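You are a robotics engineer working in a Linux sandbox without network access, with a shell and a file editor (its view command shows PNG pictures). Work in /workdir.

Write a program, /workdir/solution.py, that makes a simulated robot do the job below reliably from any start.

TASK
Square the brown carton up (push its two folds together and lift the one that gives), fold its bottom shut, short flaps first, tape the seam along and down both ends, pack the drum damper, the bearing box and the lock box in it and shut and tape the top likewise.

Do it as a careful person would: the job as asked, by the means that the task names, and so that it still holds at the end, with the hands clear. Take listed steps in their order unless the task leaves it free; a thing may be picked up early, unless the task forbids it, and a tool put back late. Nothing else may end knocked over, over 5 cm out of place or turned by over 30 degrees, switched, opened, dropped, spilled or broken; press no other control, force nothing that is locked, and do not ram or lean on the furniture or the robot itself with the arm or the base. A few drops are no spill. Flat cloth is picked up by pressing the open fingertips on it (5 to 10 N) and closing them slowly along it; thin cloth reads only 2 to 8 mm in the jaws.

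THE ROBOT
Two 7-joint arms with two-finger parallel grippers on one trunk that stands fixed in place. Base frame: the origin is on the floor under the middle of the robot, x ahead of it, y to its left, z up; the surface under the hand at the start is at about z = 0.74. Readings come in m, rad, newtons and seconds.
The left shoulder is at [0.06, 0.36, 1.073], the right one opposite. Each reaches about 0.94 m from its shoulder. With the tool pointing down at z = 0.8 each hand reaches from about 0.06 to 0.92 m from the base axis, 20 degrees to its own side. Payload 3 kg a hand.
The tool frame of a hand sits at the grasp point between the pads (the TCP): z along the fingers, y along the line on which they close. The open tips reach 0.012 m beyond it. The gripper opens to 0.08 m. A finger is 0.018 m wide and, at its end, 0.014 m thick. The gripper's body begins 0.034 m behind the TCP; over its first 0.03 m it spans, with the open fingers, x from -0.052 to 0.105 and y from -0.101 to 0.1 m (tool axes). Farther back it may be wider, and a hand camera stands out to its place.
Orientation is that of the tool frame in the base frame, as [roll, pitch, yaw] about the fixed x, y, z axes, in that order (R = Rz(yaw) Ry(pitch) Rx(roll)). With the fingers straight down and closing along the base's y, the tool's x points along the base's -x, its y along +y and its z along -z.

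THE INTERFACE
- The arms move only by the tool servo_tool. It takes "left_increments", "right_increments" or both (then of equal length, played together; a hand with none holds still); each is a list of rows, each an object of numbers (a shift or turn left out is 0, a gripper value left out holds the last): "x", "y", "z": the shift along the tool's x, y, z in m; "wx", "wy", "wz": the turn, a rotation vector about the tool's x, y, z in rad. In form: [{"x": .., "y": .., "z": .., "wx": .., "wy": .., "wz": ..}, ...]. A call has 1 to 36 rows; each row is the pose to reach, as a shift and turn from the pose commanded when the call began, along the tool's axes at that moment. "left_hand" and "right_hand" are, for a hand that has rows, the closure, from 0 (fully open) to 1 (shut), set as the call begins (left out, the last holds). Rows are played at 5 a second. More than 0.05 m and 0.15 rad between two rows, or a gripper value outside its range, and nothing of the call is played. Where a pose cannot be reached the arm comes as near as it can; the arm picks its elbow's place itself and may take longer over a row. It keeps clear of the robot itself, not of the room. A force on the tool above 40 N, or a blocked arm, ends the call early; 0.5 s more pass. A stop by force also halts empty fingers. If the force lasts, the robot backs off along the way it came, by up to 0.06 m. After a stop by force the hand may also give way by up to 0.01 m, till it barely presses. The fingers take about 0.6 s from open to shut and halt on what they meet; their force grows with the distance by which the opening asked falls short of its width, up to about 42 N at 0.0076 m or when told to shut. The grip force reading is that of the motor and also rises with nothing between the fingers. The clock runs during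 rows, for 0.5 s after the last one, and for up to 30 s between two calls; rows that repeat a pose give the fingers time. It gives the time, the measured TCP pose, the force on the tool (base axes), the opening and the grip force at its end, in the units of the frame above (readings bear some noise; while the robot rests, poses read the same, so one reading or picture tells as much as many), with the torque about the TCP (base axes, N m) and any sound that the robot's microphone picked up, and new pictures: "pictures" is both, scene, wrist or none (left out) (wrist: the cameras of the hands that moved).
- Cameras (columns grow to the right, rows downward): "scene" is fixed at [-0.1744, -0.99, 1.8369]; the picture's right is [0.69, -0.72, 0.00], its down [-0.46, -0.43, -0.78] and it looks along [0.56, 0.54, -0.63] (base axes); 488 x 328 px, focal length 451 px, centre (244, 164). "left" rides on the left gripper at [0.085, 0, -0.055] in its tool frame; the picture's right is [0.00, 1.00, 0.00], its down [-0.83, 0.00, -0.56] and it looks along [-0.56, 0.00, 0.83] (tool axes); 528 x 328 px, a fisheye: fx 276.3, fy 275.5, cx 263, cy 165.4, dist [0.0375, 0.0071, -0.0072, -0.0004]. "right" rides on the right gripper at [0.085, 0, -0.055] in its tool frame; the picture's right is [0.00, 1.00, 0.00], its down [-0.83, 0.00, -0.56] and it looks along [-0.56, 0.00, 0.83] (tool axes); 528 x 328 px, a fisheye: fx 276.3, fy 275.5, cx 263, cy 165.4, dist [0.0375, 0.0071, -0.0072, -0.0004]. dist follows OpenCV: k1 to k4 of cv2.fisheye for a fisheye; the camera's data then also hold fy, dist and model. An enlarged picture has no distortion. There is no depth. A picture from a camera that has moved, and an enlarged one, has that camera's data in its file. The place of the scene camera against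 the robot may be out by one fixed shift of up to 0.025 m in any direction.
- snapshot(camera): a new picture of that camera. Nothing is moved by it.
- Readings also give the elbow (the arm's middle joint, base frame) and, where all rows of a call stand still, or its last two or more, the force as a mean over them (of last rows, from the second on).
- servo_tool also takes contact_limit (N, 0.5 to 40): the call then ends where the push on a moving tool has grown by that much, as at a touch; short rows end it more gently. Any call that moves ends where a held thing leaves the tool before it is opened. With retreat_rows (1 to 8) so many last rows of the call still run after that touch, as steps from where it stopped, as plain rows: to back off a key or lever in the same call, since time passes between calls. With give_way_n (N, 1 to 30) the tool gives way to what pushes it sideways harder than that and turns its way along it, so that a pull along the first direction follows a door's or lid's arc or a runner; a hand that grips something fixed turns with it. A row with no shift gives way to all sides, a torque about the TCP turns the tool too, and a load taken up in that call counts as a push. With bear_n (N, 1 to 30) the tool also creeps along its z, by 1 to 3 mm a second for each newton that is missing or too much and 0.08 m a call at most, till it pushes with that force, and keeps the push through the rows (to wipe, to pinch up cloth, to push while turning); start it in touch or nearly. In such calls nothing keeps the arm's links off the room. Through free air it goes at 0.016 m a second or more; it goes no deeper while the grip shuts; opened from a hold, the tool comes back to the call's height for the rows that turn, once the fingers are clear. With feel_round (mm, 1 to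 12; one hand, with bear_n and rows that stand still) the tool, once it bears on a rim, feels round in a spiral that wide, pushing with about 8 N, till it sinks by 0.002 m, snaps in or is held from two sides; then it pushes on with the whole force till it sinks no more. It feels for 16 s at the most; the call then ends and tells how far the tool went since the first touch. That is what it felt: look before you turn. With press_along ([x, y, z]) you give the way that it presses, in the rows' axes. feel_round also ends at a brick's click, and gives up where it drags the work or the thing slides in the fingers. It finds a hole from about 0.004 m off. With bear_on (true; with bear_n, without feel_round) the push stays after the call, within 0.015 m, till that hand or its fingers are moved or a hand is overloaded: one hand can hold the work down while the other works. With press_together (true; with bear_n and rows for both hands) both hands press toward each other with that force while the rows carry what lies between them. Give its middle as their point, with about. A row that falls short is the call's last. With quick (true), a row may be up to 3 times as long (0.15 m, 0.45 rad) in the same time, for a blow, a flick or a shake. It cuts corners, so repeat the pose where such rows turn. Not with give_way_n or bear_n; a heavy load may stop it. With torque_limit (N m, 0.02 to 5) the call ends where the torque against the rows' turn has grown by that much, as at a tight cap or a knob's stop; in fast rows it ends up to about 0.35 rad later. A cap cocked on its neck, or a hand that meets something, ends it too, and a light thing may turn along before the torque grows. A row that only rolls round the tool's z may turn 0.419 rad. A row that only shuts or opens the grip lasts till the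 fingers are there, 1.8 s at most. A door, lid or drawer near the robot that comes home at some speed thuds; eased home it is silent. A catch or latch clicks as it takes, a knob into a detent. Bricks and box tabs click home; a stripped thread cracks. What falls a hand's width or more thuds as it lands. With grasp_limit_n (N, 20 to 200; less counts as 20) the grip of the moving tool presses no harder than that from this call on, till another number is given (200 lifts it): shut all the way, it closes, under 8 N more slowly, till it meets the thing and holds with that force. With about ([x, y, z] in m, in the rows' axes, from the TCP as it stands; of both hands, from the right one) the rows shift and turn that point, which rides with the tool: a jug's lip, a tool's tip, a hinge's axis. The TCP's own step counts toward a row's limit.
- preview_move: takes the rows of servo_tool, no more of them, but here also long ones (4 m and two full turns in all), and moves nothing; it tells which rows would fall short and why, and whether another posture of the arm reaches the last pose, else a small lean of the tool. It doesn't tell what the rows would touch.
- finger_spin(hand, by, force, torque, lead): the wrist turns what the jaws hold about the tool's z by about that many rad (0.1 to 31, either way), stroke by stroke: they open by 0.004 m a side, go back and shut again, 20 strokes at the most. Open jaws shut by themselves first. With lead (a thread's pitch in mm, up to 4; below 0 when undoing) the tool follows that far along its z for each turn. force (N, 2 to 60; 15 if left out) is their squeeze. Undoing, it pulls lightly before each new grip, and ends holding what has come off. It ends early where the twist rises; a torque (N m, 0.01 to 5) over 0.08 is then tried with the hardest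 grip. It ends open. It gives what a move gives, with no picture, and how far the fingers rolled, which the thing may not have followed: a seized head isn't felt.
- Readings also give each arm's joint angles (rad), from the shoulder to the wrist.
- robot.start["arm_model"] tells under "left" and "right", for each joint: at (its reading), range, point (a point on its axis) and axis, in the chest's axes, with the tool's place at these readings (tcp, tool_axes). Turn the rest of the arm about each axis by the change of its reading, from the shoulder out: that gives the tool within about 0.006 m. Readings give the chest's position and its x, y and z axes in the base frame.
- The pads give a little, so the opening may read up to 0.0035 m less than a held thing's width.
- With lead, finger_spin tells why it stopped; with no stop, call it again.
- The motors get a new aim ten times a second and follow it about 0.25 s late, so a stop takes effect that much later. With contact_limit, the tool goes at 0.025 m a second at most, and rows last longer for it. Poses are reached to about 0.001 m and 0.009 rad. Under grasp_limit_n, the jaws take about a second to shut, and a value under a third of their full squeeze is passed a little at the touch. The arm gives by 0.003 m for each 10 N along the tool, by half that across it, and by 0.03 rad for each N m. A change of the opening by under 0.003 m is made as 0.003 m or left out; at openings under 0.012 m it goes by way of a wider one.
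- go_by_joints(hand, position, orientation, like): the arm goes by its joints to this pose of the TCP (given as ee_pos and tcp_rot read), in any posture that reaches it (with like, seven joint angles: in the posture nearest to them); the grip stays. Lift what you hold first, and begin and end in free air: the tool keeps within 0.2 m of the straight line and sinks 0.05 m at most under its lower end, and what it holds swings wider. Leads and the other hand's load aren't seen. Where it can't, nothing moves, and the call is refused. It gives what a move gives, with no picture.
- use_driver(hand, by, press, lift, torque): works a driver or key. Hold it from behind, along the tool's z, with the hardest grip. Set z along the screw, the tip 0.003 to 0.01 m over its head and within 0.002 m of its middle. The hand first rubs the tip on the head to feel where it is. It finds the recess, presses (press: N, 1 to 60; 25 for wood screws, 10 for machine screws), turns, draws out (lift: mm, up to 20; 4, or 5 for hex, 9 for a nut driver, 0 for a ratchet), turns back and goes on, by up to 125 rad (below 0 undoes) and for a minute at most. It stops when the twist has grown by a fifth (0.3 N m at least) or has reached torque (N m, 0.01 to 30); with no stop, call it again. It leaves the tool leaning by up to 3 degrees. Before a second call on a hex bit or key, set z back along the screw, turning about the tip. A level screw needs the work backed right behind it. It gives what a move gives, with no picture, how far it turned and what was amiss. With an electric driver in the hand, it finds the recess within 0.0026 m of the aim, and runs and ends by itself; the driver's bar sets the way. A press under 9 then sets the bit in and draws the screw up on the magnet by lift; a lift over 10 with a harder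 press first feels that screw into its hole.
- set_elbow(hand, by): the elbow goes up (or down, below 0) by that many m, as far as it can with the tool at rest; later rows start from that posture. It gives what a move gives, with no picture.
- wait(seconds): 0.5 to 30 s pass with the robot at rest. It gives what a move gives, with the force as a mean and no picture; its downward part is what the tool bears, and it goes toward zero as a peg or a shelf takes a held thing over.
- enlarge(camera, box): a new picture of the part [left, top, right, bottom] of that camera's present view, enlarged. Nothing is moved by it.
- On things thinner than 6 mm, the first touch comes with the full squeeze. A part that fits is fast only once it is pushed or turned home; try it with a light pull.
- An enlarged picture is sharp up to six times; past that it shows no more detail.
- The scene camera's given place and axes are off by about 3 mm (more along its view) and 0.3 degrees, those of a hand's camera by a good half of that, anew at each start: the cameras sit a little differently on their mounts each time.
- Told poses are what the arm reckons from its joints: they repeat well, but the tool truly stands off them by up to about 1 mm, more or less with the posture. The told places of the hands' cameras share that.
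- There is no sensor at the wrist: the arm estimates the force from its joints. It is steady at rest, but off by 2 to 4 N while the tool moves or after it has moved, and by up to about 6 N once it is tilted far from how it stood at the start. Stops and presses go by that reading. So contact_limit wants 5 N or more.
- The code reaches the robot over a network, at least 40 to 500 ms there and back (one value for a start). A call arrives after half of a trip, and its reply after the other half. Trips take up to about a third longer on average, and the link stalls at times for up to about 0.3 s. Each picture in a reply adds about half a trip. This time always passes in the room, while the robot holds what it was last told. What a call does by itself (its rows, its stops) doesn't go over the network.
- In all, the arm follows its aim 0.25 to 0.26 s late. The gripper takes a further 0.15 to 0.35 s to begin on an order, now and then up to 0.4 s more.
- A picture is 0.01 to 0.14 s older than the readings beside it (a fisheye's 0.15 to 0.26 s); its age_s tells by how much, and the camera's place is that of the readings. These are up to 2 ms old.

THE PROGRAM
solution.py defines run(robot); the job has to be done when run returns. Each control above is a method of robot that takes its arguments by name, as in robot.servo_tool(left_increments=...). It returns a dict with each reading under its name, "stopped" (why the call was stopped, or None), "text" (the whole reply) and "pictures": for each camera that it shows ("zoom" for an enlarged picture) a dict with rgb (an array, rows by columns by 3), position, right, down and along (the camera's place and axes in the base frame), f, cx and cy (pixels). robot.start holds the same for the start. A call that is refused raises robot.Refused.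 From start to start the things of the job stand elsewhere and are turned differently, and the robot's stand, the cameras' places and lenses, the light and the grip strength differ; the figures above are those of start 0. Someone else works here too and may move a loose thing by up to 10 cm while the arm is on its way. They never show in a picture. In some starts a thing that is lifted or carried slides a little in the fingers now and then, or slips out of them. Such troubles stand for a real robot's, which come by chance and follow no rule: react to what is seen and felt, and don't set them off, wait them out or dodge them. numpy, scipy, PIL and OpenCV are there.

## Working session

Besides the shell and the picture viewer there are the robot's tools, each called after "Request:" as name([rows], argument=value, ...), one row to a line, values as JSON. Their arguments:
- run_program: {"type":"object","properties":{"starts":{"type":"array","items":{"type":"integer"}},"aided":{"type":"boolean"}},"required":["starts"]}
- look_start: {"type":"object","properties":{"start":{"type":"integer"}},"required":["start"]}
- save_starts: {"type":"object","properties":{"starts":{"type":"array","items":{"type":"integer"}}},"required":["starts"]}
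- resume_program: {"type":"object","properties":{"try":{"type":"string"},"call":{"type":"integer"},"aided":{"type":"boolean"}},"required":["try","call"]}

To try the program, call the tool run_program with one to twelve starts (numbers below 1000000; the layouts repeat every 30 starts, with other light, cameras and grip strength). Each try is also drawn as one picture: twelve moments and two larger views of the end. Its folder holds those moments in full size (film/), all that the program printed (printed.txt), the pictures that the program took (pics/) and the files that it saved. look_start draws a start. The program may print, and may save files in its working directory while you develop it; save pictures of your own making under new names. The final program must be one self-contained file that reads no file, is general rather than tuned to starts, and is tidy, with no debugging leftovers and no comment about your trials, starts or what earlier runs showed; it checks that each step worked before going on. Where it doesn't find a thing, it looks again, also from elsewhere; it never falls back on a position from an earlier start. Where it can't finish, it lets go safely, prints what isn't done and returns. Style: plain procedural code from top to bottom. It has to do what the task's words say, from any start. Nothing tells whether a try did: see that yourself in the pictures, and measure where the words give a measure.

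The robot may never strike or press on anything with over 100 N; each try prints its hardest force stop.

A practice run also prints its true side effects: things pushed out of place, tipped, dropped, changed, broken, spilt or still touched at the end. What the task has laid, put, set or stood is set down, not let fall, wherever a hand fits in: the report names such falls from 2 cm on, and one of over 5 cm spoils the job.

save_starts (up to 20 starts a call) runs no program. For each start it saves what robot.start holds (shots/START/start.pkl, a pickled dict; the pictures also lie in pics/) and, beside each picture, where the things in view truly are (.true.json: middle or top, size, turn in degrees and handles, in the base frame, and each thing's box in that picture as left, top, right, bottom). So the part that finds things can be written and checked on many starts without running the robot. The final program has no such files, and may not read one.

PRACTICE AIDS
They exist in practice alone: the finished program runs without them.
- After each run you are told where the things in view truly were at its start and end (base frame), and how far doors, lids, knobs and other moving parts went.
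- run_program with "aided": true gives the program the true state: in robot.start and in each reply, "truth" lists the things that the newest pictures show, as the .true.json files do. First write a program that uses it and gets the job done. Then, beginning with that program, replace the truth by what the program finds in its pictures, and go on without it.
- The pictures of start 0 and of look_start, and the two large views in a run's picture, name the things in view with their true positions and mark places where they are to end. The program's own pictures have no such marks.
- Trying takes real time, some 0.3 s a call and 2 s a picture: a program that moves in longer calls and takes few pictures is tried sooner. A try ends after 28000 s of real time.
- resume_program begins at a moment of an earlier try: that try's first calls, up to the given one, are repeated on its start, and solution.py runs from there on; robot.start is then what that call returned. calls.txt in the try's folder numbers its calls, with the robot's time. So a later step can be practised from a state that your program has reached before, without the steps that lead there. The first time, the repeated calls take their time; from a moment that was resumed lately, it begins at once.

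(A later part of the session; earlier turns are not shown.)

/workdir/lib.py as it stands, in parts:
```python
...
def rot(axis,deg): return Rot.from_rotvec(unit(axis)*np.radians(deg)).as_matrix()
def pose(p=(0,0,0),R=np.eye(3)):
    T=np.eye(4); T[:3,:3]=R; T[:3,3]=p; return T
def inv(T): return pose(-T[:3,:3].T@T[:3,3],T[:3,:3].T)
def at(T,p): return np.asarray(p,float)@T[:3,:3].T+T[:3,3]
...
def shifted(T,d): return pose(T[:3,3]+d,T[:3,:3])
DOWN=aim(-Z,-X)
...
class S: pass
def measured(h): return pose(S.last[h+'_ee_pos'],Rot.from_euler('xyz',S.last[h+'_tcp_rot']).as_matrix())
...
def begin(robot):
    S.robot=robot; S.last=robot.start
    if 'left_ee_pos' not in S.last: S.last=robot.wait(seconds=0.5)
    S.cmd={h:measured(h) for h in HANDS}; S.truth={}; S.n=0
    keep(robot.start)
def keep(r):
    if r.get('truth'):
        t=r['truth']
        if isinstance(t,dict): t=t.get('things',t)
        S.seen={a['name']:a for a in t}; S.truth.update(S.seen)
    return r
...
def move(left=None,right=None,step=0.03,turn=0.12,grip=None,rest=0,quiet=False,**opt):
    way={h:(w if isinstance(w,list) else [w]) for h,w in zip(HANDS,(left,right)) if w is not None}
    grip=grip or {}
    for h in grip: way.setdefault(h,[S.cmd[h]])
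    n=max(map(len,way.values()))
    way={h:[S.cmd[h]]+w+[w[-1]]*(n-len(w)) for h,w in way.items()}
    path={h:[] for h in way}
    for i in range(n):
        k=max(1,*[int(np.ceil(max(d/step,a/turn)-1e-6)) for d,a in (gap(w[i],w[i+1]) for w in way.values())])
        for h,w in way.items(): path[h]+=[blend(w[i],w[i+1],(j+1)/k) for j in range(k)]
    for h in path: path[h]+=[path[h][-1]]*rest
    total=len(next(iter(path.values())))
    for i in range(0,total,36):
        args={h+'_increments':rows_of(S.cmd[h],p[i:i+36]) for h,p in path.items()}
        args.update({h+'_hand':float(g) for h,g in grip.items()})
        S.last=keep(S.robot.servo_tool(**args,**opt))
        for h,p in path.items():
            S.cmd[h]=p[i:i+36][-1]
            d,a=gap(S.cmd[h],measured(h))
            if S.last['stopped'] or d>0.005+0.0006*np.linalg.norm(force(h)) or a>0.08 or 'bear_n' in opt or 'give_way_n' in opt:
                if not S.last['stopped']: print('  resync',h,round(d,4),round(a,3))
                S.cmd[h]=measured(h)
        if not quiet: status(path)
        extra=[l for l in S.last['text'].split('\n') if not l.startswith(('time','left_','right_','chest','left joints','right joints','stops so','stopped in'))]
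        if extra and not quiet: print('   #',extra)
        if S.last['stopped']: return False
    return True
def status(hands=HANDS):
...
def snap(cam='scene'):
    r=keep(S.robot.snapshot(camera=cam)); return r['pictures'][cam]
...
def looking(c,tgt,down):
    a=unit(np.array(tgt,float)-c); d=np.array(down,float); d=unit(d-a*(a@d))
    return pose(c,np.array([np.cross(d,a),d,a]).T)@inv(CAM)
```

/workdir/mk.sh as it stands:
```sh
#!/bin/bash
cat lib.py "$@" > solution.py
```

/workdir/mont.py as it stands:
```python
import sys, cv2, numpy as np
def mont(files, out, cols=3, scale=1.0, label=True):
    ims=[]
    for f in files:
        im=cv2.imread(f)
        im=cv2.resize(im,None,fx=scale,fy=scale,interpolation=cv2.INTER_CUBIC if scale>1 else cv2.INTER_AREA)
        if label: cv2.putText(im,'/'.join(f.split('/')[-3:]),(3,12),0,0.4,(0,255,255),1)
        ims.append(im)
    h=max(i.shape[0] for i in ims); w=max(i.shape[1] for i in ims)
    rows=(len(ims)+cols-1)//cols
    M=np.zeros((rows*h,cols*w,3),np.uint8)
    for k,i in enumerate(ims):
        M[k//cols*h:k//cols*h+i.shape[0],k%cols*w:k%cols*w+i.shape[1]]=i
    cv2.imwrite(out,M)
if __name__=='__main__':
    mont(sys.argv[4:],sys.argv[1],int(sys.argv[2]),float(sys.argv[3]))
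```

View /workdir/v/a.png

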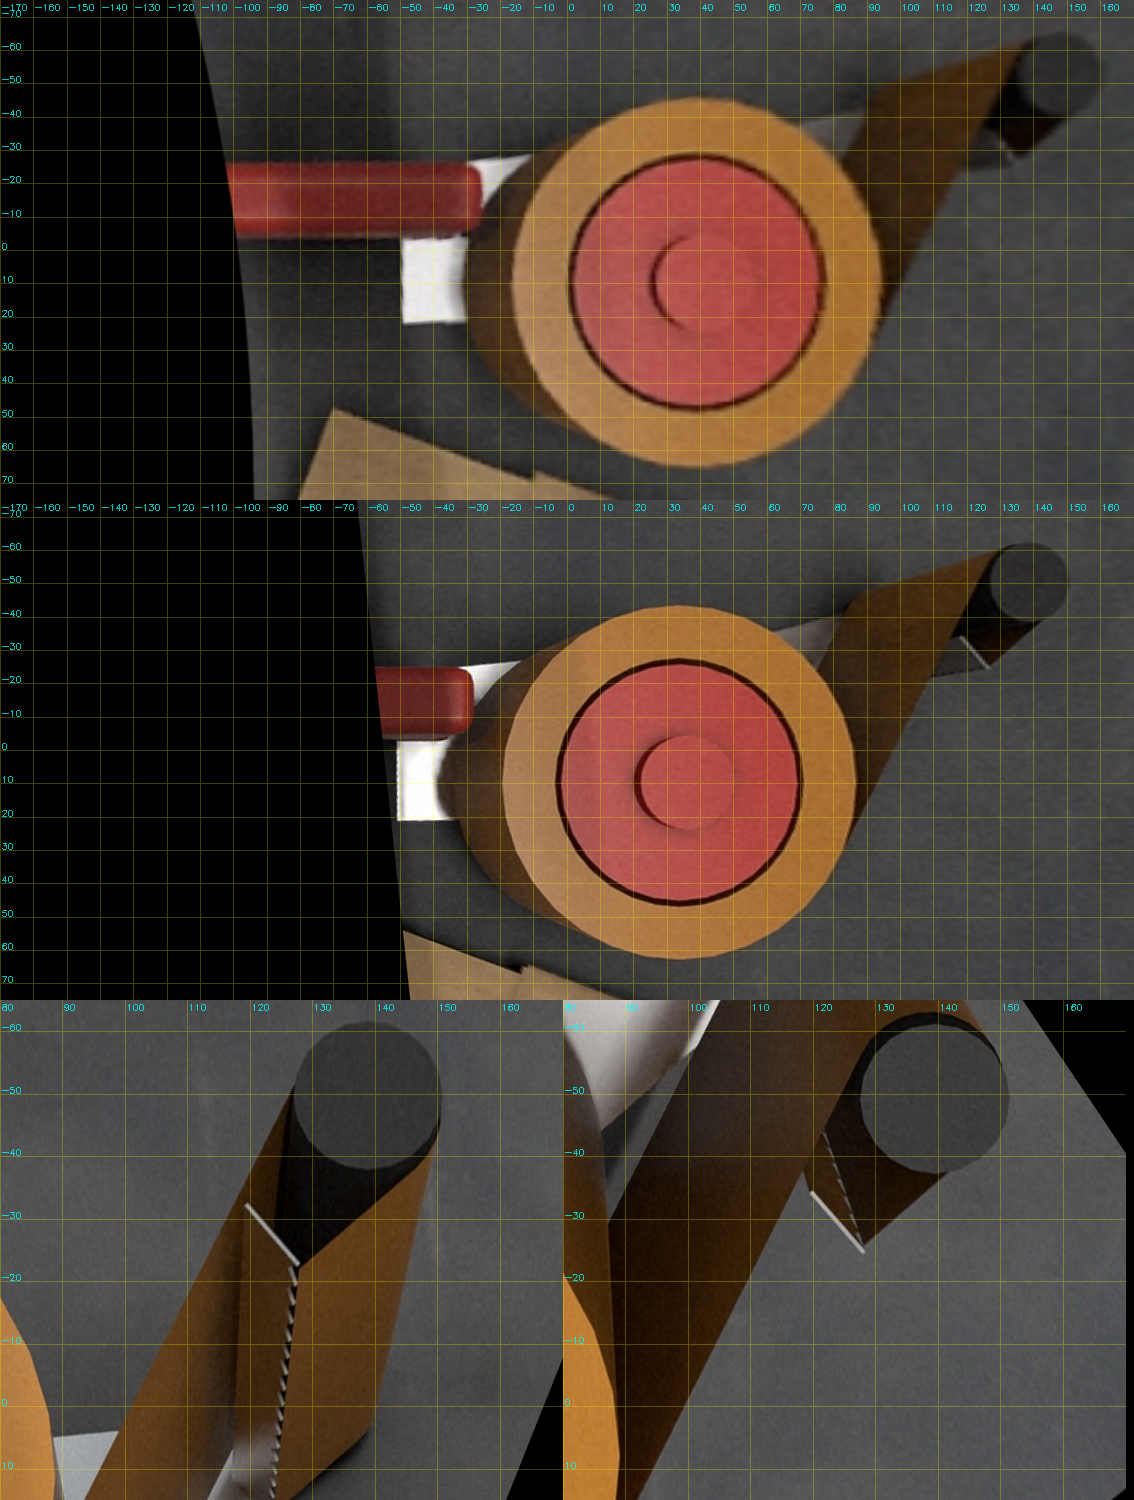

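```bash
cd /workdir
cat >> lib.py <<'E'
def zoom(cam,P,half=60):
    pic=snap(cam); u,v=project(pic,P); h,w=pic['rgb'].shape[:2]
    u=np.clip(u,half*1.4,w-half*1.4); v=np.clip(v,half,h-half)
    return keep(S.robot.enlarge(camera=cam,box=[int(u-half*1.4),int(v-half),int(u+half*1.4),int(v+half)]))['pictures']['zoom']
def project(pic,P):
    d=(np.asarray(P,float)-pic['position'])@np.array([pic['right'],pic['down'],pic['along']]).T
    if pic.get('model')=='fisheye':
        r=np.hypot(d[...,0],d[...,1]); t=np.arctan2(r,d[...,2]); k=pic['dist']
        s=t*(1+k[0]*t**2+k[1]*t**4+k[2]*t**6+k[3]*t**8)/np.maximum(r,1e-9)
    else: s=1/d[...,2]
    return np.stack([pic['cx']+pic['f']*d[...,0]*s,pic['cy']+pic.get('fy',pic['f'])*d[...,1]*s],-1)
def mid(cam,half=60):
    return keep(S.robot.enlarge(camera=cam,box=[int(264-half*1.4),164-half,int(264+half*1.4),164+half]))['pictures']['zoom']
E
cat > e3.py <<'E'
GRIP=pose([-0.06,-0.015,0.026],DOWN)       # tool in gun frame (origin on the table)
ROLLER=np.array([0.141,-0.0505,0.029])
def gun_tool(p,lean,B=np.eye(4)):
    # roller centre at p (box frame B), gun nose down, handle leaning toward -x by lean deg
    R=rot(Y,-lean)@np.array([-Z,X,-Y]).T
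    return B@pose(p,R)@pose(-ROLLER)@GRIP
def run(robot):
    begin(robot)
    move(right=pose([0.7,-0.5,1.0],DOWN),left=pose([0.6,0.2,1.0],DOWN),pictures='wrist')
    g=S.truth['red tape gun']; G=pose([*g['centre'][:2],0.74],rot(Z,g['yaw']))
    T=G@GRIP
    move(right=[shifted(T,[0,0,0.08]),T],grip={'right':0.3},rest=1)
    move(grip={'right':1},rest=7); print(S.last['text'])
    move(right=shifted(T,[0,0,0.15]),step=0.02,rest=3,pictures='scene'); print(S.seen.get('red tape gun'),S.last['right_wrist_torque'])
    y=-0.29; z=0.7525+0.012
    move(right=[shifted(T,[0,0,0.3]),gun_tool([0.76,y,0.85],25)],left=looking(np.array([0.70,-0.02,0.90]),[0.70,y,0.80],-Z),step=0.03,turn=0.1,rest=3,pictures='scene'); print(S.seen.get('red tape gun'),S.last['right_wrist_torque'])
    mid('left',80)
    move(right=gun_tool([0.76,y,z+0.012],25),rest=2)
    move(right=gun_tool([0.76,y,z-0.012],25),contact_limit=5,step=0.002); print((S.cmd['right']@inv(GRIP)@pose(ROLLER))[:3,3])
    z=(S.cmd['right']@inv(GRIP)@pose(ROLLER))[2,3]
    mid('left',80)
    for x in (0.74,0.70,0.64):
        move(right=gun_tool([x,y,z-0.002],25),step=0.005,rest=2); print(S.last['right_wrist_torque'])
        mid('left',80)
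    for lean in (0,-25,-45,-55):
        move(right=gun_tool([0.64,y,z-0.001+(0.002 if lean<-50 else 0)],lean),step=0.01,rest=2); print(S.last['right_wrist_torque'])
        mid('left',80)
    move(right=shifted(S.cmd['right'],[-0.03,0,0.04]),step=0.005,rest=2,pictures='scene')
    mid('left',80)
E
./mk.sh e3.py
```

```text
(no output)
```

Request:
run_program(starts=[3], aided=true)

```text
start 3: the program crashed; ended at 24 s after 9 calls; force stops 0; side effects: wj gun is still touched; picture: runs/012_start3/film.png
truly, at the start (base frame, m): brown carton middle [0.672, -0.145, 0.742], turned -85.0 degrees; drum damper middle [0.797, 0.063, 0.753], turned 2.0 degrees; brown carton inside top [0.627, -0.149, 0.818], turned -85.0 degrees; bearing box middle [0.716, 0.176, 0.752], turned -51.0 degrees; lock box middle [0.905, 0.147, 0.759], turned -16.0 degrees; brown carton back bottom flap middle [0.597, -0.302, 0.751], turned to 0.0 degrees (shut 90.0, open 0.0); brown carton right bottom flap middle [0.604, -0.332, 0.744], turned to -0.0 degrees (shut 90.0, open 0.0); brown carton front bottom flap middle [0.583, -0.153, 0.742], turned to 0.0 degrees (shut 90.0, open 0.0); brown carton back wall middle [0.686, -0.294, 0.751], turned to 178.0 degrees (shut 90.0, open 0.0); brown carton left bottom flap middle [0.584, -0.123, 0.748], turned to 0.0 degrees (shut 90.0, open 0.0); brown carton right wall middle [0.689, -0.324, 0.744], turned to 2.0 degrees (shut 90.0, open 0.0); brown carton left wall middle [0.669, -0.115, 0.748], turned to 2.0 degrees (shut 90.0, open 0.0); brown carton back top flap middle [0.774, -0.285, 0.751], turned to 0.0 degrees (shut 90.0, open 0.0); brown carton right top flap middle [0.773, -0.316, 0.744], turned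 to -0.0 degrees (shut 90.0, open 0.0); brown carton left top flap middle [0.754, -0.107, 0.748], turned to 0.0 degrees (shut 90.0, open 0.0); brown carton front top flap middle [0.76, -0.136, 0.742], turned to 0.0 degrees (shut 90.0, open 0.0)
truly, at the end (base frame, m): brown carton middle [0.672, -0.145, 0.742], turned -85.0 degrees; drum damper middle [0.797, 0.063, 0.753], turned 2.0 degrees; brown carton inside top [0.627, -0.149, 0.818], turned -85.0 degrees; bearing box middle [0.717, 0.175, 0.752], turned -50.0 degrees; lock box middle [0.905, 0.147, 0.759], turned -16.0 degrees; red tape gun middle [0.806, -0.479, 1.003], turned 25.0 degrees; brown carton left wall middle [0.669, -0.115, 0.748], turned to 2.0 degrees (shut 90.0, open 0.0); brown carton left top flap middle [0.754, -0.107, 0.748], turned to 0.0 degrees (shut 90.0, open 0.0); brown carton front top flap middle [0.76, -0.136, 0.742], turned to 0.0 degrees (shut 90.0, open 0.0); brown carton left bottom flap middle [0.584, -0.123, 0.748], turned to 0.0 degrees (shut 90.0, open 0.0); brown carton front bottom flap middle [0.583, -0.153, 0.742], turned to 0.0 degrees (shut 90.0, open 0.0); brown carton back wall middle [0.686, -0.294, 0.751], turned to 178.0 degrees (shut 90.0, open 0.0); brown carton back top flap middle [0.774, -0.285, 0.751], turned to 0.0 degrees (shut 90.0, open 0.0); brown carton back bottom flap middle [0.597, -0.302, 0.751], turned to 0.0 degrees (shut 90.0, open 0.0); brown carton right wall middle [0.689, -0.324, 0.744], turned to 2.0 degrees (shut 90.0, open 0.0); brown carton right bottom flap middle [0.604, -0.332, 0.744], turned to -0.0 degrees (shut 90.0, open 0.0)
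truly, parts that move: brown carton back bottom flap turns from 90 (shut) to 0 (open) degrees: 0 at the start, 0 to 0 on the way, 0 at the end; brown carton right bottom flap turns from 90 (shut) to 0 (open) degrees: -0 at the start, -0 to -0 on the way, -0 at the end; brown carton front bottom flap turns from 90 (shut) to 0 (open) degrees: 0 at the start, 0 to 0 on the way, 0 at the end; brown carton back wall turns from 90 (shut) to 0 (open) degrees: 178 at the start, 178 to 178 on the way, 178 at the end; brown carton left bottom flap turns from 90 (shut) to 0 (open) degrees: 0 at the start, 0 to 0 on the way, 0 at the end; brown carton right wall turns from 90 (shut) to 0 (open) degrees: 2 at the start, 2 to 2 on the way, 2 at the end; brown carton left wall turns from 90 (shut) to 0 (open) degrees: 2 at the start, 2 to 2 on the way, 2 at the end; brown carton back top flap turns from 90 (shut) to 0 (open) degrees: 0 at the start, 0 to 0 on the way, 0 at the end
ight_mean force: [1.32, -0.93, 0.51]
right_wrist_torque: [-0.39, 0.64, -0.13]
right_gripper_width: 0.022
right_gripper_force: 25.8
right_joint angles: [-0.278, 1.094, -0.019, 1.138, 0.017, 0.911, -0.714]
right_elbow: [0.366, -0.4491, 1.1439]
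right joints allow a turn about the tool's z of: [2.967, -3.142]
chest position: [0.0, -0.0001, 1.0731]
chest axes: [[1.0, 0.0, 0.0], [0.0, 1.0, 0.0], [0.0, 0.0, 1.0]]
t12.4 r [0.7872, -0.5776, 0.916] F[1.7, 0.4, -5.5] w0.022  
{'name': 'red tape gun', 'centre': [0.827, -0.542, 0.883], 'size': [0.307, 0.125, 0.058], 'yaw': 24.0, 'tilt': 35, 'foot_top_z': [0.772, 0.995], 'handles': [[0.763, -0.589, 0.936]]} [-0.54, 0.45, -0.19]
t18.1 l [0.6966, -0.0748, 0.841] F[5.1, -0.1, -2.9] w0.0799 r [0.7866, -0.5782, 1.0571] F[-0.3, 0.4, -3.7] w0.022 stopped in row 23 (left hand): the arm was blocked (hand on something outside); the commanded pose is now the measured one 
   # ['the left wrist leant on something, up to 15 N']
{'name': 'red tape gun', 'centre': [0.826, -0.542, 1.025], 'size': [0.307, 0.125, 0.058], 'yaw': 24.0, 'tilt': 35, 'foot_top_z': [0.913, 1.136], 'handles': [[0.763, -0.589, 1.078]]} [-0.37, 0.31, -0.02]
  resync right 0.2576 1.72
t20.9 r [0.7712, -0.527, 1.042] F[4.1, -0.1, -4.9] w0.0218  
   # ['right hand out of reach, approached as far as the arm can: row 4 (row 4: the arm is stretched; short by 0.015 m and 0.105 rad)']
  resync right 0.056 0.375
t23.7 r [0.7655, -0.5131, 1.0369] F[3.1, -1.5, -3.9] w0.0218  
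   # ['right hand out of reach, approached as far as the arm can: row 9 (row 9: the arm is stretched; short by 0.003 m and 0.017 rad)']
Traceback (most recent call last):
  File "solution.py", line 111, in run
    move(right=gun_tool([0.76,y,z-0.012],25),contact_limit=5,step=0.002); print((S.cmd['right']@inv(GRIP)@pose(ROLLER))[:3,3])
    ~~~~^^^^^^^^^^^^^^^^^^^^^^^^^^^^^^^^^^^^^^^^^^^^^^^^^^^^^^^^^^^^^^^^
  File "solution.py", line 55, in move
    S.last=keep(S.robot.servo_tool(**args,**opt))
                ~~~~~~~~~~~~~~~~~~^^^^^^^^^^^^^^
Refused: row 1 steps farther than a row can; nothing moved
```

```bash
cd /workdir
python3 - <<'E'
s=open('lib.py').read()
s=s.replace("""        if S.last['stopped']: return False
""","""        if S.last['stopped'] or 'out of reach' in S.last['text']: return False
""")
open('lib.py','w').write(s)
E
cat > e3.py <<'E'
GRIP=pose([-0.042,-0.015,0.030],DOWN)       # tool in gun frame (origin on the table)
ROLLER=np.array([0.141,-0.0505,0.029])
def gun_tool(p,lean,grip,B=np.eye(4)):
    R=rot(Y,-lean)@np.array([-Z,X,-Y]).T
    return B@pose(p,R)@pose(-ROLLER)@grip
def gun_truth():
    g=S.seen.get('red tape gun')
    if g:
        T=inv(measured('right')); c=at(T,g['centre']); h=at(T,g['handles'][0])
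        print('   gun in tool: centre',c.round(4),'handle',h.round(4),'pitch %.1f'%np.degrees(np.arctan2((c-h)[2],-(c-h)[0])),g['tilt'],g['yaw'])
def run(robot):
    begin(robot)
    move(right=pose([0.7,-0.5,0.95],DOWN),left=pose([0.6,0.2,1.0],DOWN),pictures='wrist')
    g=S.truth['red tape gun']; G=pose([*g['centre'][:2],0.74],rot(Z,g['yaw']))
    T=G@GRIP
    move(right=[shifted(T,[0,0,0.08]),T],grip={'right':0.4},rest=1,pictures='wrist'); gun_truth()
    move(grip={'right':1},rest=7,pictures='wrist'); gun_truth(); print(S.last['right_gripper_force'])
    move(right=shifted(T,[0,0,0.04]),step=0.01,rest=1,pictures='wrist'); gun_truth()
    move(right=shifted(T,[0,0,0.13]),step=0.02,rest=3,pictures='both'); gun_truth()
    y=-0.29
    move(right=[shifted(T,[-0.08,0.03,0.22]),gun_tool([0.72,y,0.85],25,pose([-0.042,-0.015,0.03],rot(Y,-16)@DOWN))],left=looking(np.array([0.68,0.02,0.98]),[0.68,y,0.90],Z),step=0.03,turn=0.1,rest=3,pictures='both'); gun_truth()
    print(S.last['text'])
E
./mk.sh e3.py
```

```text
(no output)
```

Request:
run_program(starts=[3], aided=true)

```text
start 3: the program ran to its end; ended at 26 s after 7 calls; force stops 0; side effects: wj gun is still touched; picture: runs/013_start3/film.png
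truly, at the start (base frame, m): brown carton middle [0.672, -0.145, 0.742], turned -85.0 degrees; drum damper middle [0.797, 0.063, 0.753], turned 2.0 degrees; brown carton inside top [0.627, -0.149, 0.818], turned -85.0 degrees; bearing box middle [0.716, 0.176, 0.752], turned -51.0 degrees; lock box middle [0.905, 0.147, 0.759], turned -16.0 degrees; brown carton back bottom flap middle [0.597, -0.302, 0.751], turned to 0.0 degrees (shut 90.0, open 0.0); brown carton right bottom flap middle [0.604, -0.332, 0.744], turned to -0.0 degrees (shut 90.0, open 0.0); brown carton front bottom flap middle [0.583, -0.153, 0.742], turned to 0.0 degrees (shut 90.0, open 0.0); brown carton back wall middle [0.686, -0.294, 0.751], turned to 178.0 degrees (shut 90.0, open 0.0); brown carton left bottom flap middle [0.584, -0.123, 0.748], turned to 0.0 degrees (shut 90.0, open 0.0); brown carton right wall middle [0.689, -0.324, 0.744], turned to 2.0 degrees (shut 90.0, open 0.0); brown carton left wall middle [0.669, -0.115, 0.748], turned to 2.0 degrees (shut 90.0, open 0.0); brown carton back top flap middle [0.774, -0.285, 0.751], turned to 0.0 degrees (shut 90.0, open 0.0); brown carton right top flap middle [0.773, -0.316, 0.744], turned to -0.0 degrees (shut 90.0, open 0.0); brown carton left top flap middle [0.754, -0.107, 0.748], turned to 0.0 degrees (shut 90.0, open 0.0); brown carton front top flap middle [0.76, -0.136, 0.742], turned to 0.0 degrees (shut 90.0, open 0.0)
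truly, at the end (base frame, m): brown carton middle [0.672, -0.145, 0.742], turned -85.0 degrees; drum damper middle [0.797, 0.063, 0.753], turned 2.0 degrees; brown carton inside top [0.627, -0.149, 0.818], turned -85.0 degrees; bearing box middle [0.716, 0.176, 0.752], turned -51.0 degrees; lock box middle [0.905, 0.147, 0.759], turned -16.0 degrees; red tape gun middle [0.708, -0.303, 1.0], turned -34.0 degrees; brown carton left wall middle [0.669, -0.115, 0.748], turned to 2.0 degrees (shut 90.0, open 0.0); brown carton left top flap middle [0.754, -0.107, 0.748], turned to 0.0 degrees (shut 90.0, open 0.0); brown carton left bottom flap middle [0.584, -0.123, 0.748], turned to 0.0 degrees (shut 90.0, open 0.0); brown carton front top flap middle [0.76, -0.136, 0.742], turned to 0.0 degrees (shut 90.0, open 0.0); brown carton back wall middle [0.686, -0.294, 0.751], turned to 178.0 degrees (shut 90.0, open 0.0); brown carton front bottom flap middle [0.583, -0.153, 0.742], turned to 0.0 degrees (shut 90.0, open 0.0); brown carton right wall middle [0.689, -0.324, 0.744], turned to 2.0 degrees (shut 90.0, open 0.0); brown carton back bottom flap middle [0.597, -0.302, 0.751], turned to 0.0 degrees (shut 90.0, open 0.0); brown carton back top flap middle [0.774, -0.285, 0.751], turned to 0.0 degrees (shut 90.0, open 0.0); brown carton right bottom flap middle [0.604, -0.332, 0.744], turned to -0.0 degrees (shut 90.0, open 0.0)
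truly, parts that move: brown carton back bottom flap turns from 90 (shut) to 0 (open) degrees: 0 at the start, 0 to 0 on the way, 0 at the end; brown carton right bottom flap turns from 90 (shut) to 0 (open) degrees: -0 at the start, -0 to -0 on the way, -0 at the end; brown carton front bottom flap turns from 90 (shut) to 0 (open) degrees: 0 at the start, 0 to 0 on the way, 0 at the end; brown carton back wall turns from 90 (shut) to 0 (open) degrees: 178 at the start, 178 to 178 on the way, 178 at the end; brown carton left bottom flap turns from 90 (shut) to 0 (open) degrees: 0 at the start, 0 to 0 on the way, 0 at the end; brown carton right wall turns from 90 (shut) to 0 (open) degrees: 2 at the start, 2 to 2 on the way, 2 at the end; brown carton left wall turns from 90 (shut) to 0 (open) degrees: 2 at the start, 2 to 2 on the way, 2 at the end; brown carton back top flap turns from 90 (shut) to 0 (open) degrees: 0 at the start, 0 to 0 on the way, 0 at the end
t2.9 l [0.5998, 0.2005, 1.0001] F[1.1, -0.8, -0.8] w0.0799 r [0.7004, -0.4996, 0.9506] F[0.4, 1.8, 0.9] w0.0799  
t6.2 r [0.804, -0.5703, 0.7697] F[1.2, -1.1, -0.7] w0.048  
   gun in tool: centre [-0.0415  0.0147  0.0007] handle [ 0.0526 -0.0026  0.0007] pitch 0.0 0 24.0
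t9.3 r [0.8042, -0.5703, 0.7701] F[2.2, -0.8, 0.5] w0.022  
   gun in tool: centre [-0.0413  0.017   0.0011] handle [ 0.0519 -0.0006  0.0011] pitch -0.0 0 24.0
25.7
t11.5 r [0.8032, -0.5704, 0.8093] F[-0.5, -1.0, -4.1] w0.0218  
   gun in tool: centre [-0.0413  0.0172  0.0011] handle [ 0.0519 -0.0007  0.0016] pitch -0.3 0 24.0
t14.2 r [0.8039, -0.5704, 0.8998] F[0.8, 1.0, -4.4] w0.0218  
   gun in tool: centre [-0.0416  0.017   0.0008] handle [ 0.0525 -0.0003  0.0018] pitch -0.6 0 24.0
t22.7 l [0.6802, -0.0796, 0.9948] F[2.9, -0.8, -4.5] w0.0799 r [0.6803, -0.3152, 1.0272] F[3.4, -3.2, -4.0] w0.0218  
t25.1 l [0.6803, -0.0796, 0.9947] F[2.9, -0.6, -4.5] w0.0799 r [0.675, -0.2913, 1.0307] F[4.9, -1.1, -3.1] w0.0218  
   gun in tool: centre [-0.0434  0.0168  0.0002] handle [ 0.0508 -0.0002 -0.0006] pitch 0.5 76 -34.0
time: 25.1
left_ee_pos: [0.6803, -0.0796, 0.9947]
left_tcp_rot: [-3.14, 0.721, 1.574]
left_contact_force: [2.9, -0.6, -4.5]
left_mean force: [2.98, -0.72, -4.58]
left_wrist_torque: [-0.36, -0.04, -0.24]
left_gripper_width: 0.0799
left_gripper_force: 0.1
left_joint angles: [0.035, 0.682, 0.623, 1.581, 0.417, 0.66, -1.386]
left_elbow: [0.309, 0.3029, 1.2758]
right_ee_pos: [0.675, -0.2913, 1.0307]
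right_tcp_rot: [2.1, -1.056, 2.552]
right_contact_force: [4.9, -1.1, -3.1]
right_mean force: [5.12, -1.07, -2.95]
right_wrist_torque: [-0.22, 0.25, 0.49]
right_gripper_width: 0.0218
right_gripper_force: 26.6
right_joint angles: [-0.37, 0.398, 0.19, 1.911, 1.278, 1.41, 0.401]
right_elbow: [0.2499, -0.4169, 1.333]
left joints allow a turn about the tool's z of: [2.967, -3.665]
right joints allow a turn about the tool's z of: [1.571, -4.014]
chest position: [0.0001, -0.0001, 1.0731]
chest axes: [[1.0, 0.0, -0.0001], [0.0, 1.0, 0.0], [0.0001, 0.0, 1.0]]
```

```bash
cd /workdir; ls runs/013_start3/pics/*.png | xargs -n1 basename | tr '\n' ' '; python3 mont.py v/a.png 2 1 $(ls runs/013_start3/pics/*right.png | tail -3 | head -1) $(ls runs/013_start3/pics/*right.png | tail -1) $(ls runs/013_start3/pics/*left.png | tail -1) $(ls runs/013_start3/pics/*scene.png | tail -1)
```

```text
000_left.png 000_right.png 000_scene.png 001_left.png 001_right.png 002_right.png 004_right.png 005_right.png 007_right.png 007_scene.png 008_left.png 008_right.png 008_scene.png 009_left.png 009_right.png 009_scene.png 
```

View /workdir/v/a.png

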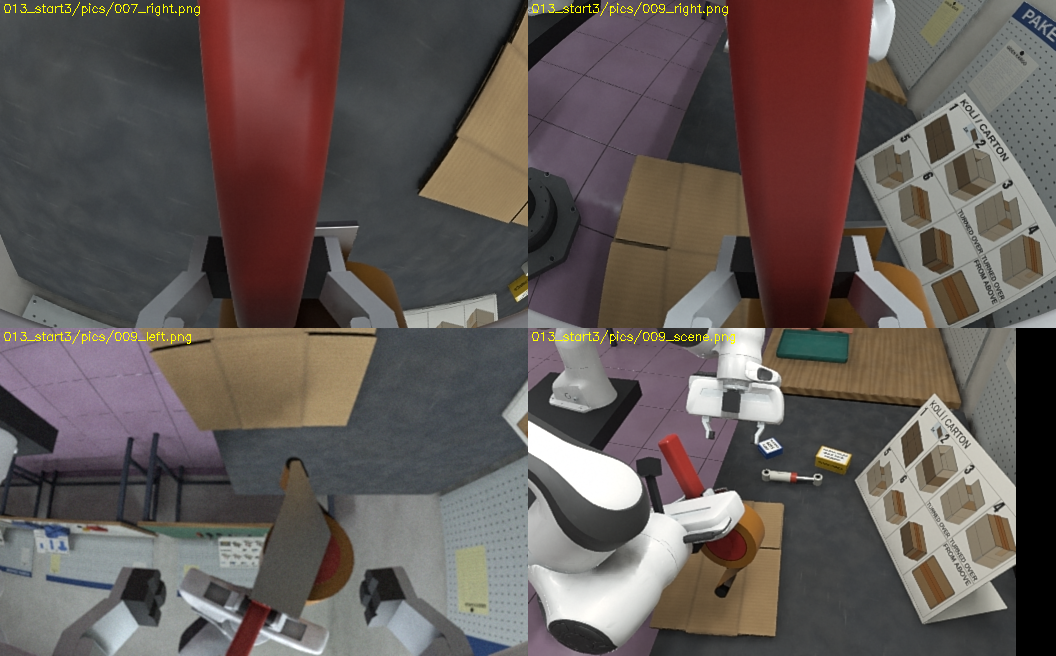

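```bash
cd /workdir
cat > e4.py <<'E'
GRIP=pose([-0.043,-0.017,0.030],DOWN)       # tool in gun frame (origin on the table)
ROLLER=np.array([0.141,-0.0505,0.029])
def gun_tool(p,lean,B=np.eye(4)):
    R=rot(Y,-lean)@np.array([-Z,X,-Y]).T
    return B@pose(p,R)@pose(-ROLLER)@GRIP
def roller(): return (measured('right')@inv(GRIP)@pose(ROLLER))[:3,3]
def gun_truth():
    g=S.seen.get('red tape gun')
    if g:
        T=inv(measured('right')); c=at(T,g['centre']); h=at(T,g['handles'][0])
        print('   gun in tool: centre',c.round(4),'handle',h.round(4), 'roller',roller().round(4),'tq',S.last['right_wrist_torque'],[n for n in S.seen if 'tape' in n and 'gun' not in n])
def run(robot):
    begin(robot)
    y=-0.29; z=0.7525+0.012
    move(right=gun_tool([0.76,y,z+0.015],25),left=looking(np.array([0.70,-0.06,0.87]),[0.70,y,0.78],Z),rest=2)
    move(right=gun_tool([0.76,y,z-0.012],25),contact_limit=5,step=0.002)
    z=roller()[2]
    mid('left',60); gun_truth()
    for x in (0.74,0.66):
        move(right=gun_tool([x,y,z-0.002],25),step=0.005,rest=2)
        mid('left',60); gun_truth()
    for lean in (0,-30,-45,-55):
        move(right=gun_tool([0.66,y,z-0.001+(0.002 if lean<-50 else 0)],lean),step=0.02,rest=2)
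        mid('left',60); gun_truth()
    move(right=shifted(S.cmd['right'],[-0.02,0,0.03]),step=0.005,rest=2)
    mid('left',60); gun_truth()
E
./mk.sh e4.py
```

```text
(no output)
```

Request:
resume_program(try="013_start3", call=7, aided=true)

```text
start 3: the program ran to its end; ended at 53 s after 17 calls; force stops 0; side effects: wj gun is still touched; picture: runs/014_start3/film.png
truly, at the start (base frame, m): brown carton middle [0.672, -0.145, 0.742], turned -85.0 degrees; drum damper middle [0.797, 0.063, 0.753], turned 2.0 degrees; brown carton inside top [0.627, -0.149, 0.818], turned -85.0 degrees; bearing box middle [0.716, 0.176, 0.752], turned -51.0 degrees; lock box middle [0.905, 0.147, 0.759], turned -16.0 degrees; brown carton back bottom flap middle [0.597, -0.302, 0.751], turned to 0.0 degrees (shut 90.0, open 0.0); brown carton right bottom flap middle [0.604, -0.332, 0.744], turned to -0.0 degrees (shut 90.0, open 0.0); brown carton front bottom flap middle [0.583, -0.153, 0.742], turned to 0.0 degrees (shut 90.0, open 0.0); brown carton back wall middle [0.686, -0.294, 0.751], turned to 178.0 degrees (shut 90.0, open 0.0); brown carton left bottom flap middle [0.584, -0.123, 0.748], turned to 0.0 degrees (shut 90.0, open 0.0); brown carton right wall middle [0.689, -0.324, 0.744], turned to 2.0 degrees (shut 90.0, open 0.0); brown carton left wall middle [0.669, -0.115, 0.748], turned to 2.0 degrees (shut 90.0, open 0.0); brown carton back top flap middle [0.774, -0.285, 0.751], turned to 0.0 degrees (shut 90.0, open 0.0); brown carton right top flap middle [0.773, -0.316, 0.744], turned to -0.0 degrees (shut 90.0, open 0.0); brown carton left top flap middle [0.754, -0.107, 0.748], turned to 0.0 degrees (shut 90.0, open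 0.0); brown carton front top flap middle [0.76, -0.136, 0.742], turned to 0.0 degrees (shut 90.0, open 0.0)
truly, at the end (base frame, m): brown carton middle [0.672, -0.145, 0.742], turned -85.0 degrees; drum damper middle [0.797, 0.063, 0.753], turned 2.0 degrees; brown carton inside top [0.627, -0.149, 0.818], turned -85.0 degrees; bearing box middle [0.716, 0.176, 0.752], turned -51.0 degrees; lock box middle [0.905, 0.147, 0.759], turned -16.0 degrees; red tape gun middle [0.781, -0.29, 0.844], turned 179.0 degrees; brown carton back top flap middle [0.774, -0.285, 0.751], turned to 0.4 degrees (shut 90.0, open 0.0); brown carton left wall middle [0.669, -0.115, 0.748], turned to 2.0 degrees (shut 90.0, open 0.0); brown carton left top flap middle [0.754, -0.107, 0.748], turned to 0.0 degrees (shut 90.0, open 0.0); brown carton front top flap middle [0.76, -0.136, 0.742], turned to 0.0 degrees (shut 90.0, open 0.0); brown carton left bottom flap middle [0.584, -0.123, 0.748], turned to 0.0 degrees (shut 90.0, open 0.0); brown carton front bottom flap middle [0.583, -0.153, 0.742], turned to -0.0 degrees (shut 90.0, open 0.0); brown carton back wall middle [0.686, -0.294, 0.751], turned to 178.0 degrees (shut 90.0, open 0.0); brown carton back bottom flap middle [0.597, -0.302, 0.751], turned to 0.0 degrees (shut 90.0, open 0.0); leaflet middle [1.133, -0.075, 0.873], turned -70.0 degrees
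truly, parts that move: brown carton back bottom flap turns from 90 (shut) to 0 (open) degrees: 0 at the start, 0 to 0 on the way, 0 at the end; brown carton right bottom flap turns from 90 (shut) to 0 (open) degrees: -0 at the start, -0 to -0 on the way, 0 at the end; brown carton front bottom flap turns from 90 (shut) to 0 (open) degrees: 0 at the start, 0 to 0 on the way, -0 at the end; brown carton back wall turns from 90 (shut) to 0 (open) degrees: 178 at the start, 178 to 178 on the way, 178 at the end; brown carton left bottom flap turns from 90 (shut) to 0 (open) degrees: 0 at the start, 0 to 0 on the way, 0 at the end; brown carton right wall turns from 90 (shut) to 0 (open) degrees: 2 at the start, 2 to 2 on the way, 2 at the end; brown carton left wall turns from 90 (shut) to 0 (open) degrees: 2 at the start, 2 to 2 on the way, 2 at the end; brown carton back top flap turns from 90 (shut) to 0 (open) degrees: 0 at the start, 0 to 0.6 on the way, 0.4 at the end
t28.0 l [0.7, -0.1616, 0.8728] F[2.0, -0.3, -4.6] w0.0799 r [0.7124, -0.2914, 0.9597] F[3.3, -1.0, -2.0] w0.0218  
t31.1 r [0.7124, -0.2907, 0.9446] F[6.7, -2.1, -1.0] w0.0218 stopped in row 11 (right hand): the force on the tool changed by as much as was asked; the commanded pose now lies on the row's line, as far along as the tool got 
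   gun in tool: centre [-0.0428  0.0171 -0.0002] handle [ 0.0502 -0.0002 -0.0004] roller [ 0.7599 -0.2899  0.7637] tq [-0.44, 0.08, 0.74] []
t33.9 r [0.6927, -0.2916, 0.9443] F[6.4, -1.5, 6.4] w0.0218  
   gun in tool: centre [-0.043   0.0175 -0.0005] handle [ 0.0506  0.     -0.0003] roller [ 0.7414 -0.2901  0.7637] tq [-0.36, -0.31, 0.61] []
t39.0 r [0.6127, -0.2907, 0.9441] F[5.9, -0.8, 6.0] w0.0218  
   gun in tool: centre [-0.0428  0.0176 -0.0005] handle [ 0.0508  0.0002 -0.0001] roller [ 0.6616 -0.2889  0.7636] tq [-0.36, -0.2, 0.57] []
t41.8 r [0.6928, -0.2913, 0.9472] F[3.2, -1.3, 4.6] w0.0218  
   gun in tool: centre [-0.043   0.0167 -0.0008] handle [ 0.0508  0.0007 -0.0006] roller [ 0.6573 -0.2901  0.7636] tq [-0.58, 0.47, 0.34] []
t44.7 r [0.7801, -0.2908, 0.9049] F[4.5, -0.8, -1.2] w0.022  
   gun in tool: centre [-0.0432  0.0169 -0.0001] handle [ 0.0503  0.0007 -0.0013] roller [ 0.6586 -0.2903  0.7627] tq [-0.23, 0.02, 0.5] []
t47.2 r [0.8148, -0.2926, 0.8786] F[1.2, -4.7, 21.0] w0.022  
   gun in tool: centre [-0.0433  0.0171  0.0002] handle [ 0.0513  0.001  -0.0012] roller [ 0.6604 -0.2914  0.773 ] tq [-0.41, 0.69, 0.44] []
  resync right 0.0327 0.085
t49.1 r [0.8256, -0.2931, 0.8751] F[8.1, -4.3, 34.3] w0.0221  
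   # ['right hand out of reach, approached as far as the arm can: row 2 (row 2: the arm is stretched; short by 0.015 m and 0.087 rad)']
   gun in tool: centre [-0.0429  0.0177  0.0006] handle [ 0.0508  0.0021 -0.0004] roller [ 0.6628 -0.2907  0.783 ] tq [-0.32, 0.74, 0.31] []
  resync right 0.0212 0.016
t52.6 r [0.8018, -0.2904, 0.8844] F[3.9, -3.1, -3.6] w0.0218  
   gun in tool: centre [-0.0419  0.0175  0.0005] handle [ 0.0517  0.001  -0.0017] roller [ 0.6395 -0.2896  0.7915] tq [-0.25, -0.15, 0.24] []
```

```bash
cd /workdir; python3 - <<'E'
import glob,cv2,numpy as np
fs=sorted(glob.glob('runs/014_start3/pics/*zoom.png'))
ims=[cv2.resize(cv2.imread(f)[::-1,::-1],None,fx=0.75,fy=0.75) for f in fs]
cv2.imwrite('v/a.png',np.vstack([np.hstack(ims[:4]),np.hstack(ims[4:8])]))
E
```

```text
(no output)
```

View /workdir/v/a.png

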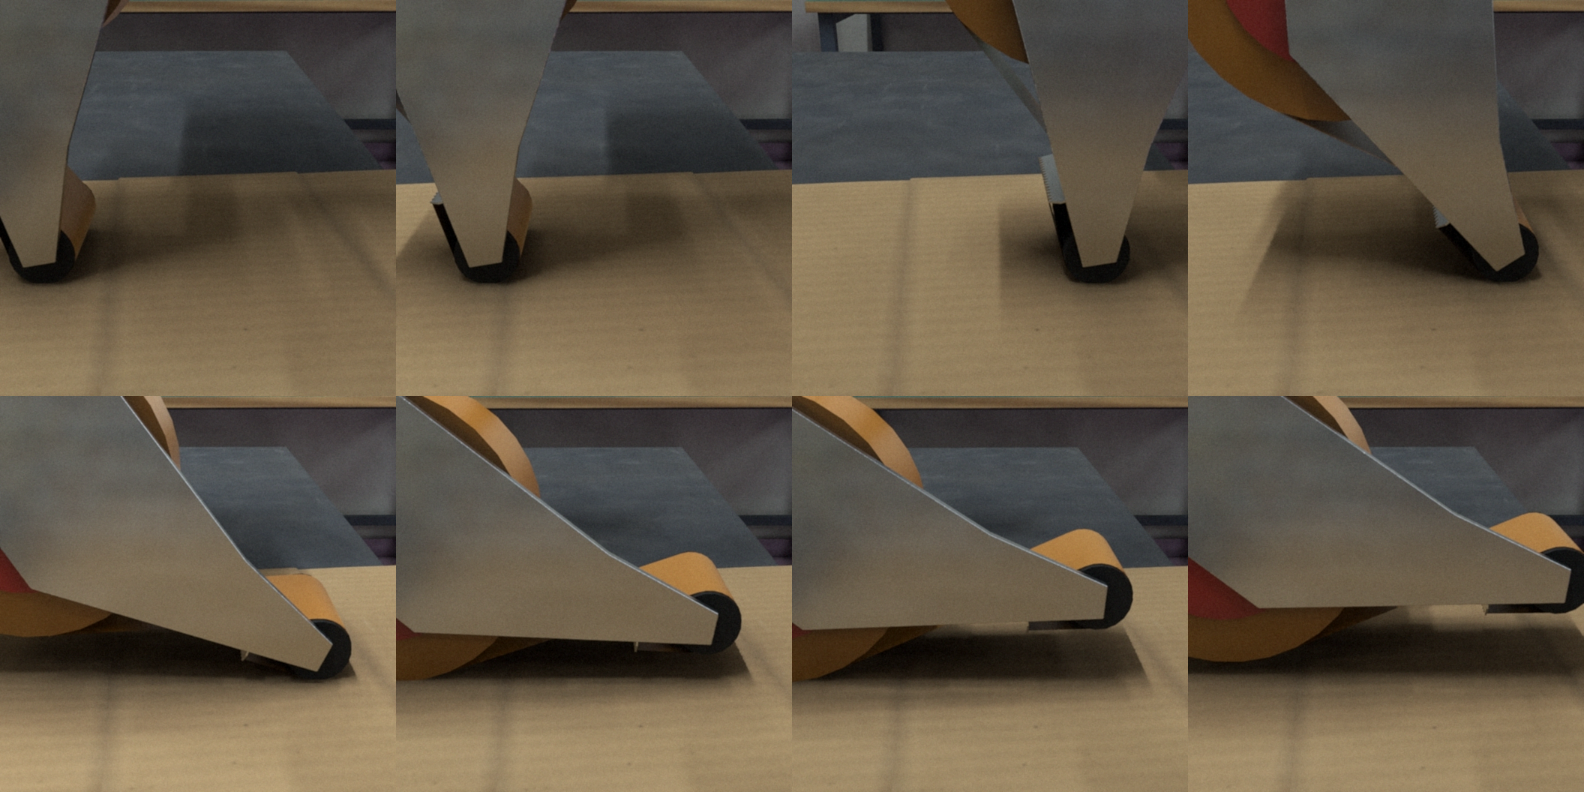

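```bash
cd /workdir; python3 mont.py v/a.png 2 1 $(ls runs/014_start3/film/*.png | sed -n '7p;12p'); cat runs/014_start3/calls.txt | tr '\n' ';'
```

```text
1 2.9 s servo_tool;2 6.2 s servo_tool;3 9.3 s servo_tool;4 11.5 s servo_tool;5 14.2 s servo_tool;6 22.7 s servo_tool;7 25.1 s servo_tool;8 28.0 s servo_tool;9 31.1 s servo_tool;10 31.5 s enlarge;11 33.9 s servo_tool;12 34.2 s enlarge;13 39.0 s servo_tool;14 39.3 s enlarge;15 41.8 s servo_tool;16 42.2 s enlarge;17 44.7 s servo_tool;18 45.1 s enlarge;19 47.2 s servo_tool;20 47.7 s enlarge;21 49.1 s servo_tool;22 49.6 s enlarge;23 52.6 s servo_tool;24 53.0 s enlarge;
```

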